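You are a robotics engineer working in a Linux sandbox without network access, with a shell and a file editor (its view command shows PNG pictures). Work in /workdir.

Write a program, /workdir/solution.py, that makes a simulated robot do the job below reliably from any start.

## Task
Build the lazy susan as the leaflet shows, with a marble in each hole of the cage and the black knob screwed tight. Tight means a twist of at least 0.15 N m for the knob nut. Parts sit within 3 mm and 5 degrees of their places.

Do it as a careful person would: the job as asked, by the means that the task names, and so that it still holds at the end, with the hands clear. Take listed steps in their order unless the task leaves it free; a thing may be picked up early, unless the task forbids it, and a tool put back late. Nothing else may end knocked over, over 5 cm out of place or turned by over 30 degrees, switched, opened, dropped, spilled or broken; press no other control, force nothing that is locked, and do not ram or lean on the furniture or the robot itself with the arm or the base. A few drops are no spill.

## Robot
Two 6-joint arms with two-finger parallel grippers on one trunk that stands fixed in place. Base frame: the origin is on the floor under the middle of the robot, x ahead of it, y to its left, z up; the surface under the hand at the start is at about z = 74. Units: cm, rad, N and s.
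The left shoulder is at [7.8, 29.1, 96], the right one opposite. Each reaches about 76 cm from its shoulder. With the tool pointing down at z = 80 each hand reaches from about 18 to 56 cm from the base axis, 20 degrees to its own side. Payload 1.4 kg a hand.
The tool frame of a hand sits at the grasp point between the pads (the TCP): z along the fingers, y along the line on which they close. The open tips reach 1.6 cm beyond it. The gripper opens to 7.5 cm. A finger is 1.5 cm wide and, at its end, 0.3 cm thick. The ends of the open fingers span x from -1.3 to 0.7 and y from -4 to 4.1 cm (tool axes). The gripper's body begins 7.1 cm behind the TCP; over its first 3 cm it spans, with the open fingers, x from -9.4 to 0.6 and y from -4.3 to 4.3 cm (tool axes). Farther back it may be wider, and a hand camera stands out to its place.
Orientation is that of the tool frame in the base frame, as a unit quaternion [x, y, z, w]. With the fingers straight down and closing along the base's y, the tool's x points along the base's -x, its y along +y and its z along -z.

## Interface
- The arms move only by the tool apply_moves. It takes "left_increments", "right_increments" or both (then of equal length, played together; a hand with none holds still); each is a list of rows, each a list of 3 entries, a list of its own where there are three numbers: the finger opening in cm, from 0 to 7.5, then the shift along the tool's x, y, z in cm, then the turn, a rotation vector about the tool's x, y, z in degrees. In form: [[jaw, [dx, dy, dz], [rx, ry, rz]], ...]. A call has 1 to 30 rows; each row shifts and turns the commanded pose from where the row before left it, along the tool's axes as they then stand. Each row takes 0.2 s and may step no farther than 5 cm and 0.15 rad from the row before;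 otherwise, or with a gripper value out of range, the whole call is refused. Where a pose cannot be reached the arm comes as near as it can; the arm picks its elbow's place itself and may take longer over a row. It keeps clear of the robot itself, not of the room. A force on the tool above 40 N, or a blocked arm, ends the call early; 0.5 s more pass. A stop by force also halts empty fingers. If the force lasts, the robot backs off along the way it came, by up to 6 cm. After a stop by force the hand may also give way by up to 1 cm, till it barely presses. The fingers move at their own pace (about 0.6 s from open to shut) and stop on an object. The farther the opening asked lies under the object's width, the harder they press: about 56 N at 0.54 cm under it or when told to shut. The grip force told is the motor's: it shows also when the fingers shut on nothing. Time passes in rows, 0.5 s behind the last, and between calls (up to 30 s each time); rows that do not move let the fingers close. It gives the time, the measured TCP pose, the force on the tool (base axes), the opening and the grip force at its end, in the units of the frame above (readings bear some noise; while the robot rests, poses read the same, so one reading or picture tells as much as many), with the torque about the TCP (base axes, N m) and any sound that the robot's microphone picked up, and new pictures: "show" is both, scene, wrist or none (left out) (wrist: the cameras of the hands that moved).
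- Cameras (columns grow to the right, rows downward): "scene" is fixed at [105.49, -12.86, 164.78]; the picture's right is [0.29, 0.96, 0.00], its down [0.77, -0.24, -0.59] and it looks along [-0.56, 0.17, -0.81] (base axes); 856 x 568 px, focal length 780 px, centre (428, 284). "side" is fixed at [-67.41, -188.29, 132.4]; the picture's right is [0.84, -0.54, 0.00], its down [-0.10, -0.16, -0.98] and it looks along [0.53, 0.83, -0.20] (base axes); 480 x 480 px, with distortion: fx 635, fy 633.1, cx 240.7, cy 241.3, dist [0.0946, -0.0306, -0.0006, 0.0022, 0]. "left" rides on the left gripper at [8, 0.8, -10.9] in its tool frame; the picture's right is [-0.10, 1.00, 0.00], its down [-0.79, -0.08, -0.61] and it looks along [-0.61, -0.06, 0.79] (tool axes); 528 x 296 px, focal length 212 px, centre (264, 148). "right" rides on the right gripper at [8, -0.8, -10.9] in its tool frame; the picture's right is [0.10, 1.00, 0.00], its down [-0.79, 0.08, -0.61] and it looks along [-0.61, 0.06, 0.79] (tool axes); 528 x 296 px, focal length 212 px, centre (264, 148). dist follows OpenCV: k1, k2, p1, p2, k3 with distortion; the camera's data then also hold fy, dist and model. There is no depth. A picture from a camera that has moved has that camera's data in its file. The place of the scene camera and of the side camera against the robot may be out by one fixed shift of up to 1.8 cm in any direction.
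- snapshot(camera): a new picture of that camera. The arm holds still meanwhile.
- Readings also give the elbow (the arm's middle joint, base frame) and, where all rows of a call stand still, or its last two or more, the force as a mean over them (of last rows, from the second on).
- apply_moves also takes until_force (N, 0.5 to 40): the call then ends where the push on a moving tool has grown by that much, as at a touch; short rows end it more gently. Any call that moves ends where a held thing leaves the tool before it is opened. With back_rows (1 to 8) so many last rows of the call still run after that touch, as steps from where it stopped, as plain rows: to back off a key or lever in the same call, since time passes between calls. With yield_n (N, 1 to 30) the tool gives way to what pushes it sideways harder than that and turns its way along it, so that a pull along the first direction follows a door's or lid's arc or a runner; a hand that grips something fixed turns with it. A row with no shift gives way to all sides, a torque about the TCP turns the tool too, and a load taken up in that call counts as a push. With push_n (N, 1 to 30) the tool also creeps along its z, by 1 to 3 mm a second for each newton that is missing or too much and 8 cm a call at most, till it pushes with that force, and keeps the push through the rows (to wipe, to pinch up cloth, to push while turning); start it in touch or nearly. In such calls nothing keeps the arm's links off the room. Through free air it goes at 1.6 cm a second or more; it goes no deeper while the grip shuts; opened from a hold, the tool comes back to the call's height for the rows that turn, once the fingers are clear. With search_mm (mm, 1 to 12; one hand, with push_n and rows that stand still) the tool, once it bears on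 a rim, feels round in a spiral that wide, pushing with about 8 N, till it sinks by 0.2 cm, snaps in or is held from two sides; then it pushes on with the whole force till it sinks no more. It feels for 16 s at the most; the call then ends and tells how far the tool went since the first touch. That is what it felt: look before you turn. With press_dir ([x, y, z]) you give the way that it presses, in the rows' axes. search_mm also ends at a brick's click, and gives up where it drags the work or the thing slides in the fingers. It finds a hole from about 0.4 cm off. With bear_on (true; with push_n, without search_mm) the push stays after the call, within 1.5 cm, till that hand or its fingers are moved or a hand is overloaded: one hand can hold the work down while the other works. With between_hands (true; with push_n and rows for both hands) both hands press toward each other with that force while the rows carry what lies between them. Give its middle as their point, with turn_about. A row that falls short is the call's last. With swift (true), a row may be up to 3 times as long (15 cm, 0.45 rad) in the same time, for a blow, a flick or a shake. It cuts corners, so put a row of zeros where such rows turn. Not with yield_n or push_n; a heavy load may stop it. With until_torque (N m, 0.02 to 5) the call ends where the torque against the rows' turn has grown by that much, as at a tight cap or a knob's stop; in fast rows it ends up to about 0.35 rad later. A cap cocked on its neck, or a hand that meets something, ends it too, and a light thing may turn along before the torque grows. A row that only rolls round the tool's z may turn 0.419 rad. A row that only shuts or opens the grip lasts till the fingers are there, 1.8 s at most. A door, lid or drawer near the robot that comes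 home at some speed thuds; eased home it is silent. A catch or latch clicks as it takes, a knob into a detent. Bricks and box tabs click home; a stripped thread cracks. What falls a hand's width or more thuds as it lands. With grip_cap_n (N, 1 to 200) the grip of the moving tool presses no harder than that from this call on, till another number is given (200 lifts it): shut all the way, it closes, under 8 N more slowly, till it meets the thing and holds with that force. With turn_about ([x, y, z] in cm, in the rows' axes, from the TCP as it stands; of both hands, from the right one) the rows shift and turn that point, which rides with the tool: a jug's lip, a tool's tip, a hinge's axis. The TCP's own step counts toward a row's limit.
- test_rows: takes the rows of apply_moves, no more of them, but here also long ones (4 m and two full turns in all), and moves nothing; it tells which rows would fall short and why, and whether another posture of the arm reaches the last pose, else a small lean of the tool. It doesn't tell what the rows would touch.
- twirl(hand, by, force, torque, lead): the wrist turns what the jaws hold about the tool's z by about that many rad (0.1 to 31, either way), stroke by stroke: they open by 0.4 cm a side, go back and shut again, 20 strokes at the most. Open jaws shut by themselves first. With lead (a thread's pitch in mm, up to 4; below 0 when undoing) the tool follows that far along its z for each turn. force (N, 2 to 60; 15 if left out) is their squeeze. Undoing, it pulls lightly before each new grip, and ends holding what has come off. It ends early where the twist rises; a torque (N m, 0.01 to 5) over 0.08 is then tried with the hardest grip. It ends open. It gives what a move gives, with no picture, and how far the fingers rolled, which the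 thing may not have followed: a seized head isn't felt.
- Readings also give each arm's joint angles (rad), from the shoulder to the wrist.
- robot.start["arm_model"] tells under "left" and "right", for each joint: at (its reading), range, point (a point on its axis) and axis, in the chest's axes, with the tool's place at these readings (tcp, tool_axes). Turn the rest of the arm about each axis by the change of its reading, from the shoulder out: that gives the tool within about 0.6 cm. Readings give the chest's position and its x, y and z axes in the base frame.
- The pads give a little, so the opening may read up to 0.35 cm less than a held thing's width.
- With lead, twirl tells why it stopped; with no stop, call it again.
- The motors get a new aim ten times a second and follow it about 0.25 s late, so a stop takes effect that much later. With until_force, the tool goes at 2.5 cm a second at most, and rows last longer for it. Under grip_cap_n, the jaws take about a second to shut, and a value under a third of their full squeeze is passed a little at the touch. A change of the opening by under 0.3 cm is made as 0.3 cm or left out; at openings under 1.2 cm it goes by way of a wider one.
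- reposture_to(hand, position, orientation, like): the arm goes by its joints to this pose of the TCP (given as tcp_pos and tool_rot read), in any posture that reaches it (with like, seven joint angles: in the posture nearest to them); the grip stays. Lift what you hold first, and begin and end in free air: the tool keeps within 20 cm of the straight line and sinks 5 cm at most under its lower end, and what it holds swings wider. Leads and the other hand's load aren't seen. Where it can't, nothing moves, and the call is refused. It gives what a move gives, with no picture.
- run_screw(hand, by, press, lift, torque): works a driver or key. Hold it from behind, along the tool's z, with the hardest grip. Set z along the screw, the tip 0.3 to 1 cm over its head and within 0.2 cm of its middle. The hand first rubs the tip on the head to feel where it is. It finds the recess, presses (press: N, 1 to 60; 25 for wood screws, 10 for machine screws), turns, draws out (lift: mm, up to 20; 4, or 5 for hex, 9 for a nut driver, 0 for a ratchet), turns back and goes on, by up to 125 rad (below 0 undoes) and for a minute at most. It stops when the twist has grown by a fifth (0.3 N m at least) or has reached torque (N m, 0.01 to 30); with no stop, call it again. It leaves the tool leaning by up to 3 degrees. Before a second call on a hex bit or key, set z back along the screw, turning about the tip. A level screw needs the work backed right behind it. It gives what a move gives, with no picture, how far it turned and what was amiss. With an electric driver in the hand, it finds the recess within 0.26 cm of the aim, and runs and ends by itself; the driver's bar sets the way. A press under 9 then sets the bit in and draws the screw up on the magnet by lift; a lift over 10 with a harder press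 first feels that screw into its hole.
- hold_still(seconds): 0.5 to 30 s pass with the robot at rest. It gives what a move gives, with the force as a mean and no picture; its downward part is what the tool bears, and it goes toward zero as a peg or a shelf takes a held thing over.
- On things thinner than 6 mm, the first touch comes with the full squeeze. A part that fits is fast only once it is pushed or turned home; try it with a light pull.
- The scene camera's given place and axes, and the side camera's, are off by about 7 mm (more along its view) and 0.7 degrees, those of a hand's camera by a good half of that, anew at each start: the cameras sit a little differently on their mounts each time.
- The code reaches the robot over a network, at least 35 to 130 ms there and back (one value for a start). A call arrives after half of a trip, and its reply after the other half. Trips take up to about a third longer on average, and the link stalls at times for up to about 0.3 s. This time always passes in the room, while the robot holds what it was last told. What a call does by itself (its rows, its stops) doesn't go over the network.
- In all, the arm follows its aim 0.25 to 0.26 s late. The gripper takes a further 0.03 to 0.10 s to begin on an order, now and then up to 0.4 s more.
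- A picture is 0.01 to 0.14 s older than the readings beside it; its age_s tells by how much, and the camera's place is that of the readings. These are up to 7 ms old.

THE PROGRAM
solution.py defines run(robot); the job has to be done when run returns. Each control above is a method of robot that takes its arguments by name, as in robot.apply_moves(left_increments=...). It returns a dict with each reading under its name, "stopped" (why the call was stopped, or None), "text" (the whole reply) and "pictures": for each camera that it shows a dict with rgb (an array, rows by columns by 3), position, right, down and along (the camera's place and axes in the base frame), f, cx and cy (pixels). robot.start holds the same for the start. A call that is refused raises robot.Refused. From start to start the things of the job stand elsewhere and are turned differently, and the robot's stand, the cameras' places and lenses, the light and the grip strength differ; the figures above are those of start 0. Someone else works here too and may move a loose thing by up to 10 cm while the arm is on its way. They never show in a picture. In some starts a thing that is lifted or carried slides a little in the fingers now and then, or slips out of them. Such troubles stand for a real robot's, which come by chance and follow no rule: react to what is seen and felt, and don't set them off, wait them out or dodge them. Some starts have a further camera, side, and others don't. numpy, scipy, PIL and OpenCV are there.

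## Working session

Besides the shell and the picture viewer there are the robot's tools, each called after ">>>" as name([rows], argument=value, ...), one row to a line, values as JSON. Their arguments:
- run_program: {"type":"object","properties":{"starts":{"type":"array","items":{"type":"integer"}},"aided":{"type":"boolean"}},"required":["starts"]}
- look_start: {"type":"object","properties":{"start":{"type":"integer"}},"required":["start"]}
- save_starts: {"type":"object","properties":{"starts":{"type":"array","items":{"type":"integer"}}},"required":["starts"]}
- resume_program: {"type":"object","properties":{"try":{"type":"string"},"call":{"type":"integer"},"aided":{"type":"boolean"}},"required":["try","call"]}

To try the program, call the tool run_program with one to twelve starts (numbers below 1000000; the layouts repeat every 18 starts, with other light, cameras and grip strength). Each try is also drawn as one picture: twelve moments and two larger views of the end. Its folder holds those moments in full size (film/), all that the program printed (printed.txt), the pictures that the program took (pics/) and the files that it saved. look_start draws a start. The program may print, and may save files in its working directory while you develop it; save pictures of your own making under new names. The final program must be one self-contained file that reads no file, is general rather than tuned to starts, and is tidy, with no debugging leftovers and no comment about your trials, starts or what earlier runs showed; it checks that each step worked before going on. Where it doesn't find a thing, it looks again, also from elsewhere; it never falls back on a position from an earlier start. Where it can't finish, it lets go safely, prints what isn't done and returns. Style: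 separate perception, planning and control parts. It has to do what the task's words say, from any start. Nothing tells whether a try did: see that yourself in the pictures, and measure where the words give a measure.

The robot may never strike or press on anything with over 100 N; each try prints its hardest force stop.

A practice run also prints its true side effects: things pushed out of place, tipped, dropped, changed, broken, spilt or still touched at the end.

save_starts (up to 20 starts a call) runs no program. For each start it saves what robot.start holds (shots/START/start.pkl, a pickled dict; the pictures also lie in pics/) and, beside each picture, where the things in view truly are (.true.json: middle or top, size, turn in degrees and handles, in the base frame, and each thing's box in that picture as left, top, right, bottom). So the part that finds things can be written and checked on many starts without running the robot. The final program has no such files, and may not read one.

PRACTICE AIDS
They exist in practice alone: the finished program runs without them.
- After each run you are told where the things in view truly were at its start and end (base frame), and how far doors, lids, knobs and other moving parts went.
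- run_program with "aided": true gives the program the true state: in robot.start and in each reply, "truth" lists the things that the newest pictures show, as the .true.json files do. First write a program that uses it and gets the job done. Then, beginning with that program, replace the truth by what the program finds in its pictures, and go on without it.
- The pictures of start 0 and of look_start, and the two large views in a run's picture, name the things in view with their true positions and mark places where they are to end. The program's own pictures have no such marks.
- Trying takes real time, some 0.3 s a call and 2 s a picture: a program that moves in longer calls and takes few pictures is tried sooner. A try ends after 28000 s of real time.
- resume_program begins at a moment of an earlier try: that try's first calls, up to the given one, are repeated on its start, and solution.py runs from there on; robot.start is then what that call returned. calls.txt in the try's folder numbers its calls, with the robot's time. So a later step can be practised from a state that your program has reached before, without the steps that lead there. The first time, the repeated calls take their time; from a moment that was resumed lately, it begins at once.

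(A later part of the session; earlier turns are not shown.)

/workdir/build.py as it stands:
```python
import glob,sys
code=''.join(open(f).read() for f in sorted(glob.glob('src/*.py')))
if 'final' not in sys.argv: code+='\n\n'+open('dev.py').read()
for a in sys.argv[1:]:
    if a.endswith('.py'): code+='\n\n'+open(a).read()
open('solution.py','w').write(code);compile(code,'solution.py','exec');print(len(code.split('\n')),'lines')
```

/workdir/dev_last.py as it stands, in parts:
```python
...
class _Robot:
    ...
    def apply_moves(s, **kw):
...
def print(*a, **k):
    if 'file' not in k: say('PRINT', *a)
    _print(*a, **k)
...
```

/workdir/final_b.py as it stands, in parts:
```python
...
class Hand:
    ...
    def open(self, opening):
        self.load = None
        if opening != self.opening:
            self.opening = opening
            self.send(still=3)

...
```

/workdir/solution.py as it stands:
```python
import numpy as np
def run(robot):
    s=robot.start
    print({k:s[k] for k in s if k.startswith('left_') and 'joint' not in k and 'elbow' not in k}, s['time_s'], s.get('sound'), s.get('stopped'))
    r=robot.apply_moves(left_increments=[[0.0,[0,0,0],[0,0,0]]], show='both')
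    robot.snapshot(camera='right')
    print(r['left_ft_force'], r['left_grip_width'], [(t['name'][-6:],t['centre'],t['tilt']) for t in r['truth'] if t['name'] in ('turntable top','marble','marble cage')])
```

```bash
cd /workdir && cat > peek.py <<'EOF'
import numpy as np
def run(robot):
    s=robot.start
    print([s['left_'+k] for k in ('tcp_pos','ft_force','torque')], s['time_s'], [l for l in s['text'].split('\n') if 'sound' in l or 'heard' in l])
    r=robot.apply_moves(right_increments=[[7.5,[0,0,0],[0,0,0]]], show='both')
    print(r['left_tcp_pos'], r['left_ft_force'], [(t['name'][-4:],t['centre'],t['tilt']) for t in r['truth'] if t['name'] in ('turntable top','marble','marble cage','bush','turntable base')])
EOF
cp peek.py solution.py
```

```text
(no output)
```

>>> resume_program(try="039_start6013", call=435, aided=true)

```text
start 6013: the program ran to its end; ended at 758 s after 1 calls; force stops 0; side effects: susan top is still touched; picture: runs/043_start6013/film.png
truly, at the start (base frame, cm): turntable base middle [57.0, -15.5, 78.8], turned -13.0 degrees; bush middle [65.5, -52.0, 77.3], turned -90.0 degrees; marble cage middle [62.0, -40.0, 75.6], turned -90.0 degrees; marble middle [46.5, -34.7, 76.2], turned 140.0 degrees; marble middle [50.5, -39.8, 75.9], turned 180.0 degrees; marble middle [26.8, -47.5, 75.1], turned -53.0 degrees; marble middle [39.6, -31.2, 75.1], turned 158.0 degrees; marble middle [27.0, -34.2, 75.1], turned 49.0 degrees; marble middle [45.6, -46.5, 76.2], turned 98.0 degrees; turntable top middle [54.4, 12.7, 76.2], turned -94.0 degrees; thick washer middle [58.0, -52.0, 75.0], turned -90.0 degrees; knob nut middle [41.5, -57.1, 76.0], turned 119.0 degrees; turntable tray middle [54.4, 12.7, 74.7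], turned -94.0 degrees; marble tray middle [56.5, -43.5, 75.0], turned -90.0 degrees; yellow t-shirt middle [51.7, -73.7, 76.3], its own corners (two of the hem, then the upper outer ends) [[53.7, -82.5, 74.2], [59.6, -75.5, 75.5], [60.5, -68.1, 75.1], [41.6, -77.1, 74.1]], the middle of its top edge [55.0, -62.9, 75.4], 24% lying open
truly, at the end (base frame, cm): turntable base middle [30.6, -5.6, 78.8], turned -13.0 degrees; marble cage middle [30.6, -5.6, 77.0], turned -34.0 degrees; marble middle [30.2, -11.7, 77.1], turned 124.0 degrees; marble middle [25.5, -2.0, 77.1], turned -112.0 degrees; marble middle [25.1, -8.2, 77.1], turned -135.0 degrees; marble middle [35.7, -9.0, 77.1], turned 157.0 degrees; turntable top middle [30.9, -5.7, 83.2], turned -130.0 degrees; thick washer middle [58.0, -52.0, 75.0], turned -90.0 degrees; knob nut middle [41.5, -57.1, 76.0], turned 119.0 degrees; turntable tray middle [54.4, 12.7, 74.7], turned -94.0 degrees; marble tray middle [56.5, -43.5, 75.0], turned -90.0 degrees
[[31.34, -5.44, 84.94], [-4.8, 7.3, -3.6], [0.0, -0.02, -0.06]] 757.0 []
[31.34, -5.44, 84.94] [-3.4, 5.6, -3.3] [('base', [30.6, -5.6, 78.8], 0), ('cage', [30.6, -5.6, 77.0], 0), ('rble', [30.2, -11.7, 77.1], 2), ('rble', [25.5, -2.0, 77.1], 1), ('rble', [25.1, -8.2, 77.1], 5), ('rble', [35.7, -9.0, 77.1], 0), (' top', [30.9, -5.7, 83.2], 1)]
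```

>>> resume_program(try="039_start6013", call=436, aided=true)

```text
start 6013: the program ran to its end; ended at 759 s after 1 calls; force stops 0; side effects: susan top is still touched; picture: runs/044_start6013/film.png
truly, at the start (base frame, cm): turntable base middle [57.0, -15.5, 78.8], turned -13.0 degrees; bush middle [65.5, -52.0, 77.3], turned -90.0 degrees; marble cage middle [62.0, -40.0, 75.6], turned -90.0 degrees; marble middle [46.5, -34.7, 76.2], turned 140.0 degrees; marble middle [50.5, -39.8, 75.9], turned 180.0 degrees; marble middle [26.8, -47.5, 75.1], turned -53.0 degrees; marble middle [39.6, -31.2, 75.1], turned 158.0 degrees; marble middle [27.0, -34.2, 75.1], turned 49.0 degrees; marble middle [45.6, -46.5, 76.2], turned 98.0 degrees; turntable top middle [54.4, 12.7, 76.2], turned -94.0 degrees; thick washer middle [58.0, -52.0, 75.0], turned -90.0 degrees; knob nut middle [41.5, -57.1, 76.0], turned 119.0 degrees; turntable tray middle [54.4, 12.7, 74.7], turned -94.0 degrees; marble tray middle [56.5, -43.5, 75.0], turned -90.0 degrees; yellow t-shirt middle [51.7, -73.7, 76.3], its own corners (two of the hem, then the upper outer ends) [[53.7, -82.5, 74.2], [59.6, -75.5, 75.5], [60.5, -68.1, 75.1], [41.6, -77.1, 74.1]], the middle of its top edge [55.0, -62.9, 75.4], 24% lying open
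truly, at the end (base frame, cm): turntable base middle [30.6, -5.6, 78.8], turned -13.0 degrees; marble cage middle [30.6, -5.6, 77.0], turned -34.0 degrees; marble middle [30.2, -11.7, 77.1], turned 124.0 degrees; marble middle [25.5, -2.0, 77.1], turned -112.0 degrees; marble middle [25.1, -8.2, 77.1], turned -135.0 degrees; marble middle [35.7, -9.0, 77.1], turned 157.0 degrees; turntable top middle [30.7, -5.5, 83.0], turned -130.0 degrees; thick washer middle [58.0, -52.0, 75.0], turned -90.0 degrees; knob nut middle [41.5, -57.1, 76.0], turned 119.0 degrees; turntable tray middle [54.4, 12.7, 74.7], turned -94.0 degrees; marble tray middle [56.5, -43.5, 75.0], turned -90.0 degrees
[[31.21, -5.26, 84.73], [1.2, -1.5, -1.6], [0.08, 0.0, -0.05]] 758.0 []
[31.21, -5.26, 84.73] [2.1, -2.6, -1.5] [('base', [30.6, -5.6, 78.8], 0), ('cage', [30.6, -5.6, 77.0], 0), ('rble', [30.2, -11.7, 77.1], 2), ('rble', [25.5, -2.0, 77.1], 1), ('rble', [25.1, -8.2, 77.1], 5), ('rble', [35.7, -9.0, 77.1], 0), (' top', [30.7, -5.5, 83.0], 1)]
```

```bash
cd /workdir
cat > x_rim.py <<'EOF'
import numpy as np
from scipy.spatial.transform import Rotation
def run(robot):
    rng=np.random.default_rng(1); s=robot.start; f=open('say.txt','w')
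    R=Rotation.from_quat(s['left_tool_rot']).as_matrix(); st={'r':s}
    def go(d, **k):
        st['r']=robot.apply_moves(left_increments=[[0.0,(np.array(d)@R).tolist(),[0,0,0]],[0.0,[0,0,0],[0,0,0]]],**k); return st['r']
    def see():
        r=robot.apply_moves(right_increments=[[7.5,[0,0,0],[0,0,0]]], show='wrist'); T=r['truth']
        g=lambda n:[t for t in T if t['name']==n]
        b=np.array(g('turntable base')[0]['centre']); c=g('marble cage')
        out=[m['centre'] for m in g('marble') if abs(np.hypot(*(np.array(m['centre'])-b)[:2])-6.2)>0.6]
        return b, c and c[0].get('turn', c[0].get('yaw', c[0])), g('turntable top')[0]['centre'], len(g('marble')), out
    b0=see()[0]; off=np.array(s['left_tcp_pos'])-[30.7,-5.5,83.0]; b=b0
    for i in range(70):
        log=[]
        for k in range(4):
            r=go([*rng.normal(0,0.09,2),-0.2]); log.append((r['left_tcp_pos'][2], round(float(np.hypot(*r['left_ft_force'][:2]))), r['left_ft_force'][2]))
            if r['left_ft_force'][2]>9: break
        b,turn,top,n,out=see()
        print(i,b,turn if not isinstance(turn,dict) else list(turn),np.round(np.array(top)-b,1),n,out,log,file=f,flush=True)
        if out: print('thrown at',i); return
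        aim=b+[*rng.normal(0,0.08,2),0]; aim[2]=83.15
        for k in range(6):
            d=aim+off-st['r']['left_tcp_pos']
            if k and np.linalg.norm(d)<0.1: break
            go(0.9*d*([0,0,1] if k==0 else 1))
    print('none thrown')
EOF
cp x_rim.py solution.py
```

```text
(no output)
```

>>> resume_program(try="039_start6013", call=436, aided=true)

```text
start 6013: the program ran to its end; ended at 772 s after 14 calls; force stops 0; side effects: susan marble1 on the floor; susan top is still touched; picture: runs/045_start6013/film.png
truly, at the start (base frame, cm): turntable base middle [57.0, -15.5, 78.8], turned -13.0 degrees; bush middle [65.5, -52.0, 77.3], turned -90.0 degrees; marble cage middle [62.0, -40.0, 75.6], turned -90.0 degrees; marble middle [46.5, -34.7, 76.2], turned 140.0 degrees; marble middle [50.5, -39.8, 75.9], turned 180.0 degrees; marble middle [26.8, -47.5, 75.1], turned -53.0 degrees; marble middle [39.6, -31.2, 75.1], turned 158.0 degrees; marble middle [27.0, -34.2, 75.1], turned 49.0 degrees; marble middle [45.6, -46.5, 76.2], turned 98.0 degrees; turntable top middle [54.4, 12.7, 76.2], turned -94.0 degrees; thick washer middle [58.0, -52.0, 75.0], turned -90.0 degrees; knob nut middle [41.5, -57.1, 76.0], turned 119.0 degrees; turntable tray middle [54.4, 12.7, 74.7], turned -94.0 degrees; marble tray middle [56.5, -43.5, 75.0], turned -90.0 degrees; yellow t-shirt middle [51.7, -73.7, 76.3], its own corners (two of the hem, then the upper outer ends) [[53.7, -82.5, 74.2], [59.6, -75.5, 75.5], [60.5, -68.1, 75.1], [41.6, -77.1, 74.1]], the middle of its top edge [55.0, -62.9, 75.4], 24% lying open
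truly, at the end (base frame, cm): turntable base middle [30.7, -5.7, 78.8], turned -13.0 degrees; marble cage middle [30.8, -5.6, 77.0], turned -15.0 degrees; marble middle [32.4, -11.5, 77.1], turned 98.0 degrees; marble middle [151.9, -564.6, 1.1], turned 90.0 degrees; marble middle [26.4, -10.1, 77.1], turned 116.0 degrees; marble middle [36.7, -7.1, 77.1], turned 95.0 degrees; turntable top middle [30.7, -5.6, 82.7], turned -130.0 degrees; thick washer middle [58.0, -52.0, 75.0], turned -90.0 degrees; knob nut middle [41.5, -57.1, 76.0], turned 119.0 degrees; turntable tray middle [54.4, 12.7, 74.7], turned -94.0 degrees; marble tray middle [56.5, -43.5, 75.0], turned -90.0 degrees
thrown at 1
```

```bash
cd /workdir && cat runs/045_start6013/say.txt | cut -c1-400; cat runs/045_start6013/calls.txt | tail -15 | tr '\n' ';'; cat shots/*/pics/*scene.true.json 2>/dev/null | head -c 500
```

```text
0 [30.6 -5.6 78.8] -34.0 [0.1 0.  3.5] 4 [] [(84.62, 5, -1.3), (84.34, 7, -2.8), (84.23, 1, -0.6), (84.04, 0, 0.0)]
1 [30.7 -5.7 78.8] -15.0 [0.  0.1 3.9] 4 [[150.7, -560.0, 1.1]] [(84.87, 10, -4.5), (84.76, 6, -3.1), (84.59, 7, -3.4), (84.51, 5, -2.9)]
436 758.0 s apply_moves;437 758.9 s apply_moves;438 759.9 s apply_moves;439 760.9 s apply_moves;440 762.0 s apply_moves;441 763.1 s apply_moves;442 763.9 s apply_moves;443 765.0 s apply_moves;444 766.0 s apply_moves;445 767.0 s apply_moves;446 768.1 s apply_moves;447 769.1 s apply_moves;448 770.2 s apply_moves;449 771.2 s apply_moves;450 772.1 s apply_moves;{"time_s": 0.0, "things": [{"name": "turntable base", "centre": [58.5, 1.1, 78.8], "size": [19.0, 19.0, 9.6], "yaw": 116.0, "tilt": 0, "foot_top_z": [74.0, 83.6], "box": [364, 315, 511, 449]}, {"name": "bush", "centre": [65.5, -37.0, 77.3], "size": [2.0, 2.0, 5.5], "yaw":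 -90.0, "tilt": 0, "foot_top_z": [74.6, 80.1], "box": [122, 489, 154, 523]}, {"name": "marble cage", "centre": [62.0, -25.0, 75.6], "size": [16.2, 16.2, 2.0], "yaw": -90.0, "tilt": 0, "foot_top_z": [74.6, 76.6], "box": [174, 398
```

```bash
cd /workdir && cat > x_rim.py <<'EOF'
import numpy as np
from scipy.spatial.transform import Rotation
def run(robot):
    rng=np.random.default_rng(2); s=robot.start; f=open('say.txt','w')
    R=Rotation.from_quat(s['left_tool_rot']).as_matrix(); st={'r':s,'yaw':-34,'b':np.array([30.6,-5.6,78.8])}
    def go(d, tag):
        z=[7.5,[0,0,0],[0,0,0]]
        r=st['r']=robot.apply_moves(left_increments=[[0.0,(np.array(d)@R).tolist(),[0,0,0]],[0.0,[0,0,0],[0,0,0]]],right_increments=[z,z],show='wrist')
        g=lambda n:[t for t in r['truth'] if t['name']==n]
        b=np.array(g('turntable base')[0]['centre']); c=g('marble cage')[0]; top=g('turntable top')[0]; bu=g('bush')
        jump=c['yaw']-st['yaw']; st['yaw']=c['yaw']; db=b-st['b']; st['b']=b
        print(tag,'top',np.round(np.array(top['centre'])-b-[0,0,4.2],1),top['tilt'],'db',np.round(db[:2],1),'F',r['left_ft_force'],'cage',c['yaw'],c['centre'][2],c['tilt'],'bush',bu and (bu[0]['yaw'],bu[0]['centre'][2],bu[0]['tilt']),'in',sum(abs(np.hypot(*(np.array(m['centre'])-b)[:2])-6.2)<0.6 for m in g('marble')),'JUMP %d'%jump if abs(jump)>1.5 else '',file=f,flush=True)
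        return r
    off=np.array(s['left_tcp_pos'])-[30.7,-5.5,83.0]
    for i in range(30):
        for k in range(5):
            r=go([*rng.normal(0,0.09,2),-0.2],'%d down'%i)
            if r['left_ft_force'][2]>9: break
        aim=st['b']+[*rng.normal(0,0.08,2),0]; aim[2]=83.15
        for k in range(4):
            d=aim+off-st['r']['left_tcp_pos']
            if k and np.linalg.norm(d)<0.1: break
            go(0.9*d*([0,0,1] if k==0 else 1),'%d up'%i)
EOF
cp x_rim.py solution.py
```

```text
(no output)
```

>>> resume_program(try="039_start6013", call=436, aided=true)

```text
start 6013: the program ran to its end; ended at 1021 s after 250 calls; force stops 0; side effects: susan top is still touched; picture: runs/046_start6013/film.png
truly, at the start (base frame, cm): turntable base middle [57.0, -15.5, 78.8], turned -13.0 degrees; bush middle [65.5, -52.0, 77.3], turned -90.0 degrees; marble cage middle [62.0, -40.0, 75.6], turned -90.0 degrees; marble middle [46.5, -34.7, 76.2], turned 140.0 degrees; marble middle [50.5, -39.8, 75.9], turned 180.0 degrees; marble middle [26.8, -47.5, 75.1], turned -53.0 degrees; marble middle [39.6, -31.2, 75.1], turned 158.0 degrees; marble middle [27.0, -34.2, 75.1], turned 49.0 degrees; marble middle [45.6, -46.5, 76.2], turned 98.0 degrees; turntable top middle [54.4, 12.7, 76.2], turned -94.0 degrees; thick washer middle [58.0, -52.0, 75.0], turned -90.0 degrees; knob nut middle [41.5, -57.1, 76.0], turned 119.0 degrees; turntable tray middle [54.4, 12.7, 74.7], turned -94.0 degrees; marble tray middle [56.5, -43.5, 75.0], turned -90.0 degrees; yellow t-shirt middle [51.7, -73.7, 76.3], its own corners (two of the hem, then the upper outer ends) [[53.7, -82.5, 74.2], [59.6, -75.5, 75.5], [60.5, -68.1, 75.1], [41.6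, -77.1, 74.1]], the middle of its top edge [55.0, -62.9, 75.4], 24% lying open
truly, at the end (base frame, cm): turntable base middle [30.5, -5.6, 78.8], turned -13.0 degrees; marble cage middle [30.5, -5.6, 77.0], turned -29.0 degrees; marble middle [30.5, -11.8, 77.1], turned 91.0 degrees; marble middle [25.1, -2.4, 77.1], turned -94.0 degrees; marble middle [25.2, -8.7, 77.1], turned -151.0 degrees; marble middle [36.0, -8.7, 77.1], turned 156.0 degrees; turntable top middle [30.4, -5.6, 82.9], turned -130.0 degrees; thick washer middle [58.0, -52.0, 75.0], turned -90.0 degrees; knob nut middle [41.5, -57.1, 76.0], turned 119.0 degrees; turntable tray middle [54.4, 12.7, 74.7], turned -94.0 degrees; marble tray middle [56.5, -43.5, 75.0], turned -90.0 degrees
```

```bash
cd /workdir && grep -n JUMP runs/046_start6013/say.txt | cut -c1-170; sed -n '1,22p' runs/046_start6013/say.txt | cut -c1-130; awk '{for(i=1;i<=NF;i++) if($i=="cage") printf "%d ", $(i+1)}' runs/046_start6013/say.txt | tr ' ' '\n' | uniq -c | awk '{printf "%sx%s ",$2,$1}'
```

```text
6:0 up top [ 0.1 -0.1 -0.6] 2 db [0. 0.] F [-0.3, 1.5, -7.8] cage -29.0 77.0 0 bush [] in 4 JUMP 5
0 down top [0.1 0.1 0. ] 1 db [0. 0.] F [0.0, 0.2, 0.0] cage -34.0 77.0 0 bush [] in 4 
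0 down top [ 0.1  0.  -0.4] 2 db [0. 0.] F [-4.5, 7.9, -4.0] cage -34.0 77.0 0 bush [] in 4 
0 down top [ 0.1  0.  -0.5] 2 db [0. 0.] F [-0.6, 0.9, -0.3] cage -34.0 77.0 0 bush [] in 4 
0 down top [ 0.   0.  -0.7] 2 db [0. 0.] F [-0.6, 1.0, -1.4] cage -34.0 77.0 0 bush [] in 4 
0 down top [ 0.   0.  -0.9] 2 db [0. 0.] F [-1.4, 1.6, -1.0] cage -34.0 77.0 0 bush [] in 4 
0 up top [ 0.1 -0.1 -0.6] 2 db [0. 0.] F [-0.3, 1.5, -7.8] cage -29.0 77.0 0 bush [] in 4 JUMP 5
0 up top [ 0.1 -0.1 -0.1] 2 db [0. 0.] F [0.8, -1.5, -6.5] cage -29.0 77.0 0 bush [] in 4 
0 up top [0.1 0.  0. ] 2 db [0. 0.] F [0.8, -0.6, -6.3] cage -29.0 77.0 0 bush [] in 4 
1 down top [ 0.  -0.1  0. ] 2 db [0. 0.] F [-1.2, 2.4, -4.9] cage -29.0 77.0 0 bush [] in 4 
1 down top [ 0.  -0.1  0. ] 2 db [0. 0.] F [0.0, 0.1, -3.7] cage -29.0 77.0 0 bush [] in 4 
1 down top [ 0.   0.  -0.1] 2 db [0. 0.] F [-0.1, 1.1, -2.0] cage -29.0 77.0 0 bush [] in 4 
1 down top [ 0.  -0.1 -0.3] 2 db [0. 0.] F [-3.9, 6.6, -2.7] cage -29.0 77.0 0 bush [] in 4 
1 down top [ 0.1 -0.1 -0.4] 2 db [0. 0.] F [-3.7, 5.0, -3.1] cage -29.0 77.0 0 bush [] in 4 
1 up top [ 0.1 -0.1 -0.4] 2 db [0. 0.] F [-2.0, 4.0, -5.4] cage -29.0 77.0 0 bush [] in 4 
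1 up top [ 0.1 -0.1 -0.1] 2 db [0. 0.] F [1.9, -4.2, -6.6] cage -29.0 77.0 0 bush [] in 4 
1 up top [0.  0.  0.1] 2 db [0. 0.] F [5.3, -7.9, -5.3] cage -29.0 77.0 0 bush [] in 4 
1 up top [0.  0.  0.1] 2 db [0. 0.] F [1.8, -1.9, -5.5] cage -29.0 77.0 0 bush [] in 4 
2 down top [0. 0. 0.] 1 db [0. 0.] F [5.7, -6.6, -4.3] cage -29.0 77.0 0 bush [] in 4 
2 down top [0. 0. 0.] 1 db [0. 0.] F [-4.5, 6.6, -4.4] cage -29.0 77.0 0 bush [] in 4 
2 down top [0. 0. 0.] 1 db [0. 0.] F [-1.3, 3.2, -2.1] cage -29.0 77.0 0 bush [] in 4 
2 down top [ 0.   0.  -0.2] 1 db [0. 0.] F [-0.7, 1.9, -1.3] cage -29.0 77.0 0 bush [] in 4 
2 down top [ 0.   0.  -0.3] 1 db [0. 0.] F [-1.1, 0.1, -0.4] cage -29.0 77.0 0 bush [] in 4 
-34x5 -29x245 
```

```bash
cd /workdir && cp final_b.py solution.py
ls runs/039_start5017/pics | grep png | sed 's/.png//; s/_right/r/; s/_left/l/' | sort -n | tail -92 | tr '\n' ' '
```

```text
572r 576l 579r 582r 585r 587r 589r 591r 594r 598l 600l 602l 604l 609r 611r 613r 615r 618r 621l 623l 625l 627l 631l 633l 635l 638r 640r 643l 646r 650l 653l 659r 661r 663r 665r 668r 670r 684l 688r 690r 692r 694r 696r 698r 700r 705r 734l 736l 738l 743l 762l 764l 766l 770l 786l 788l 790l 793l 797r 799r 803l 805l 807l 811l 834l 836l 838l 841l 843l 853l 856l 893l 903l 913l 922l 932l 942l 955l 965l 976l 986l 997l 1007l 1017l 1028l 1040l 1049l 1060l 1070l 1080l 1091l 1102l 
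```

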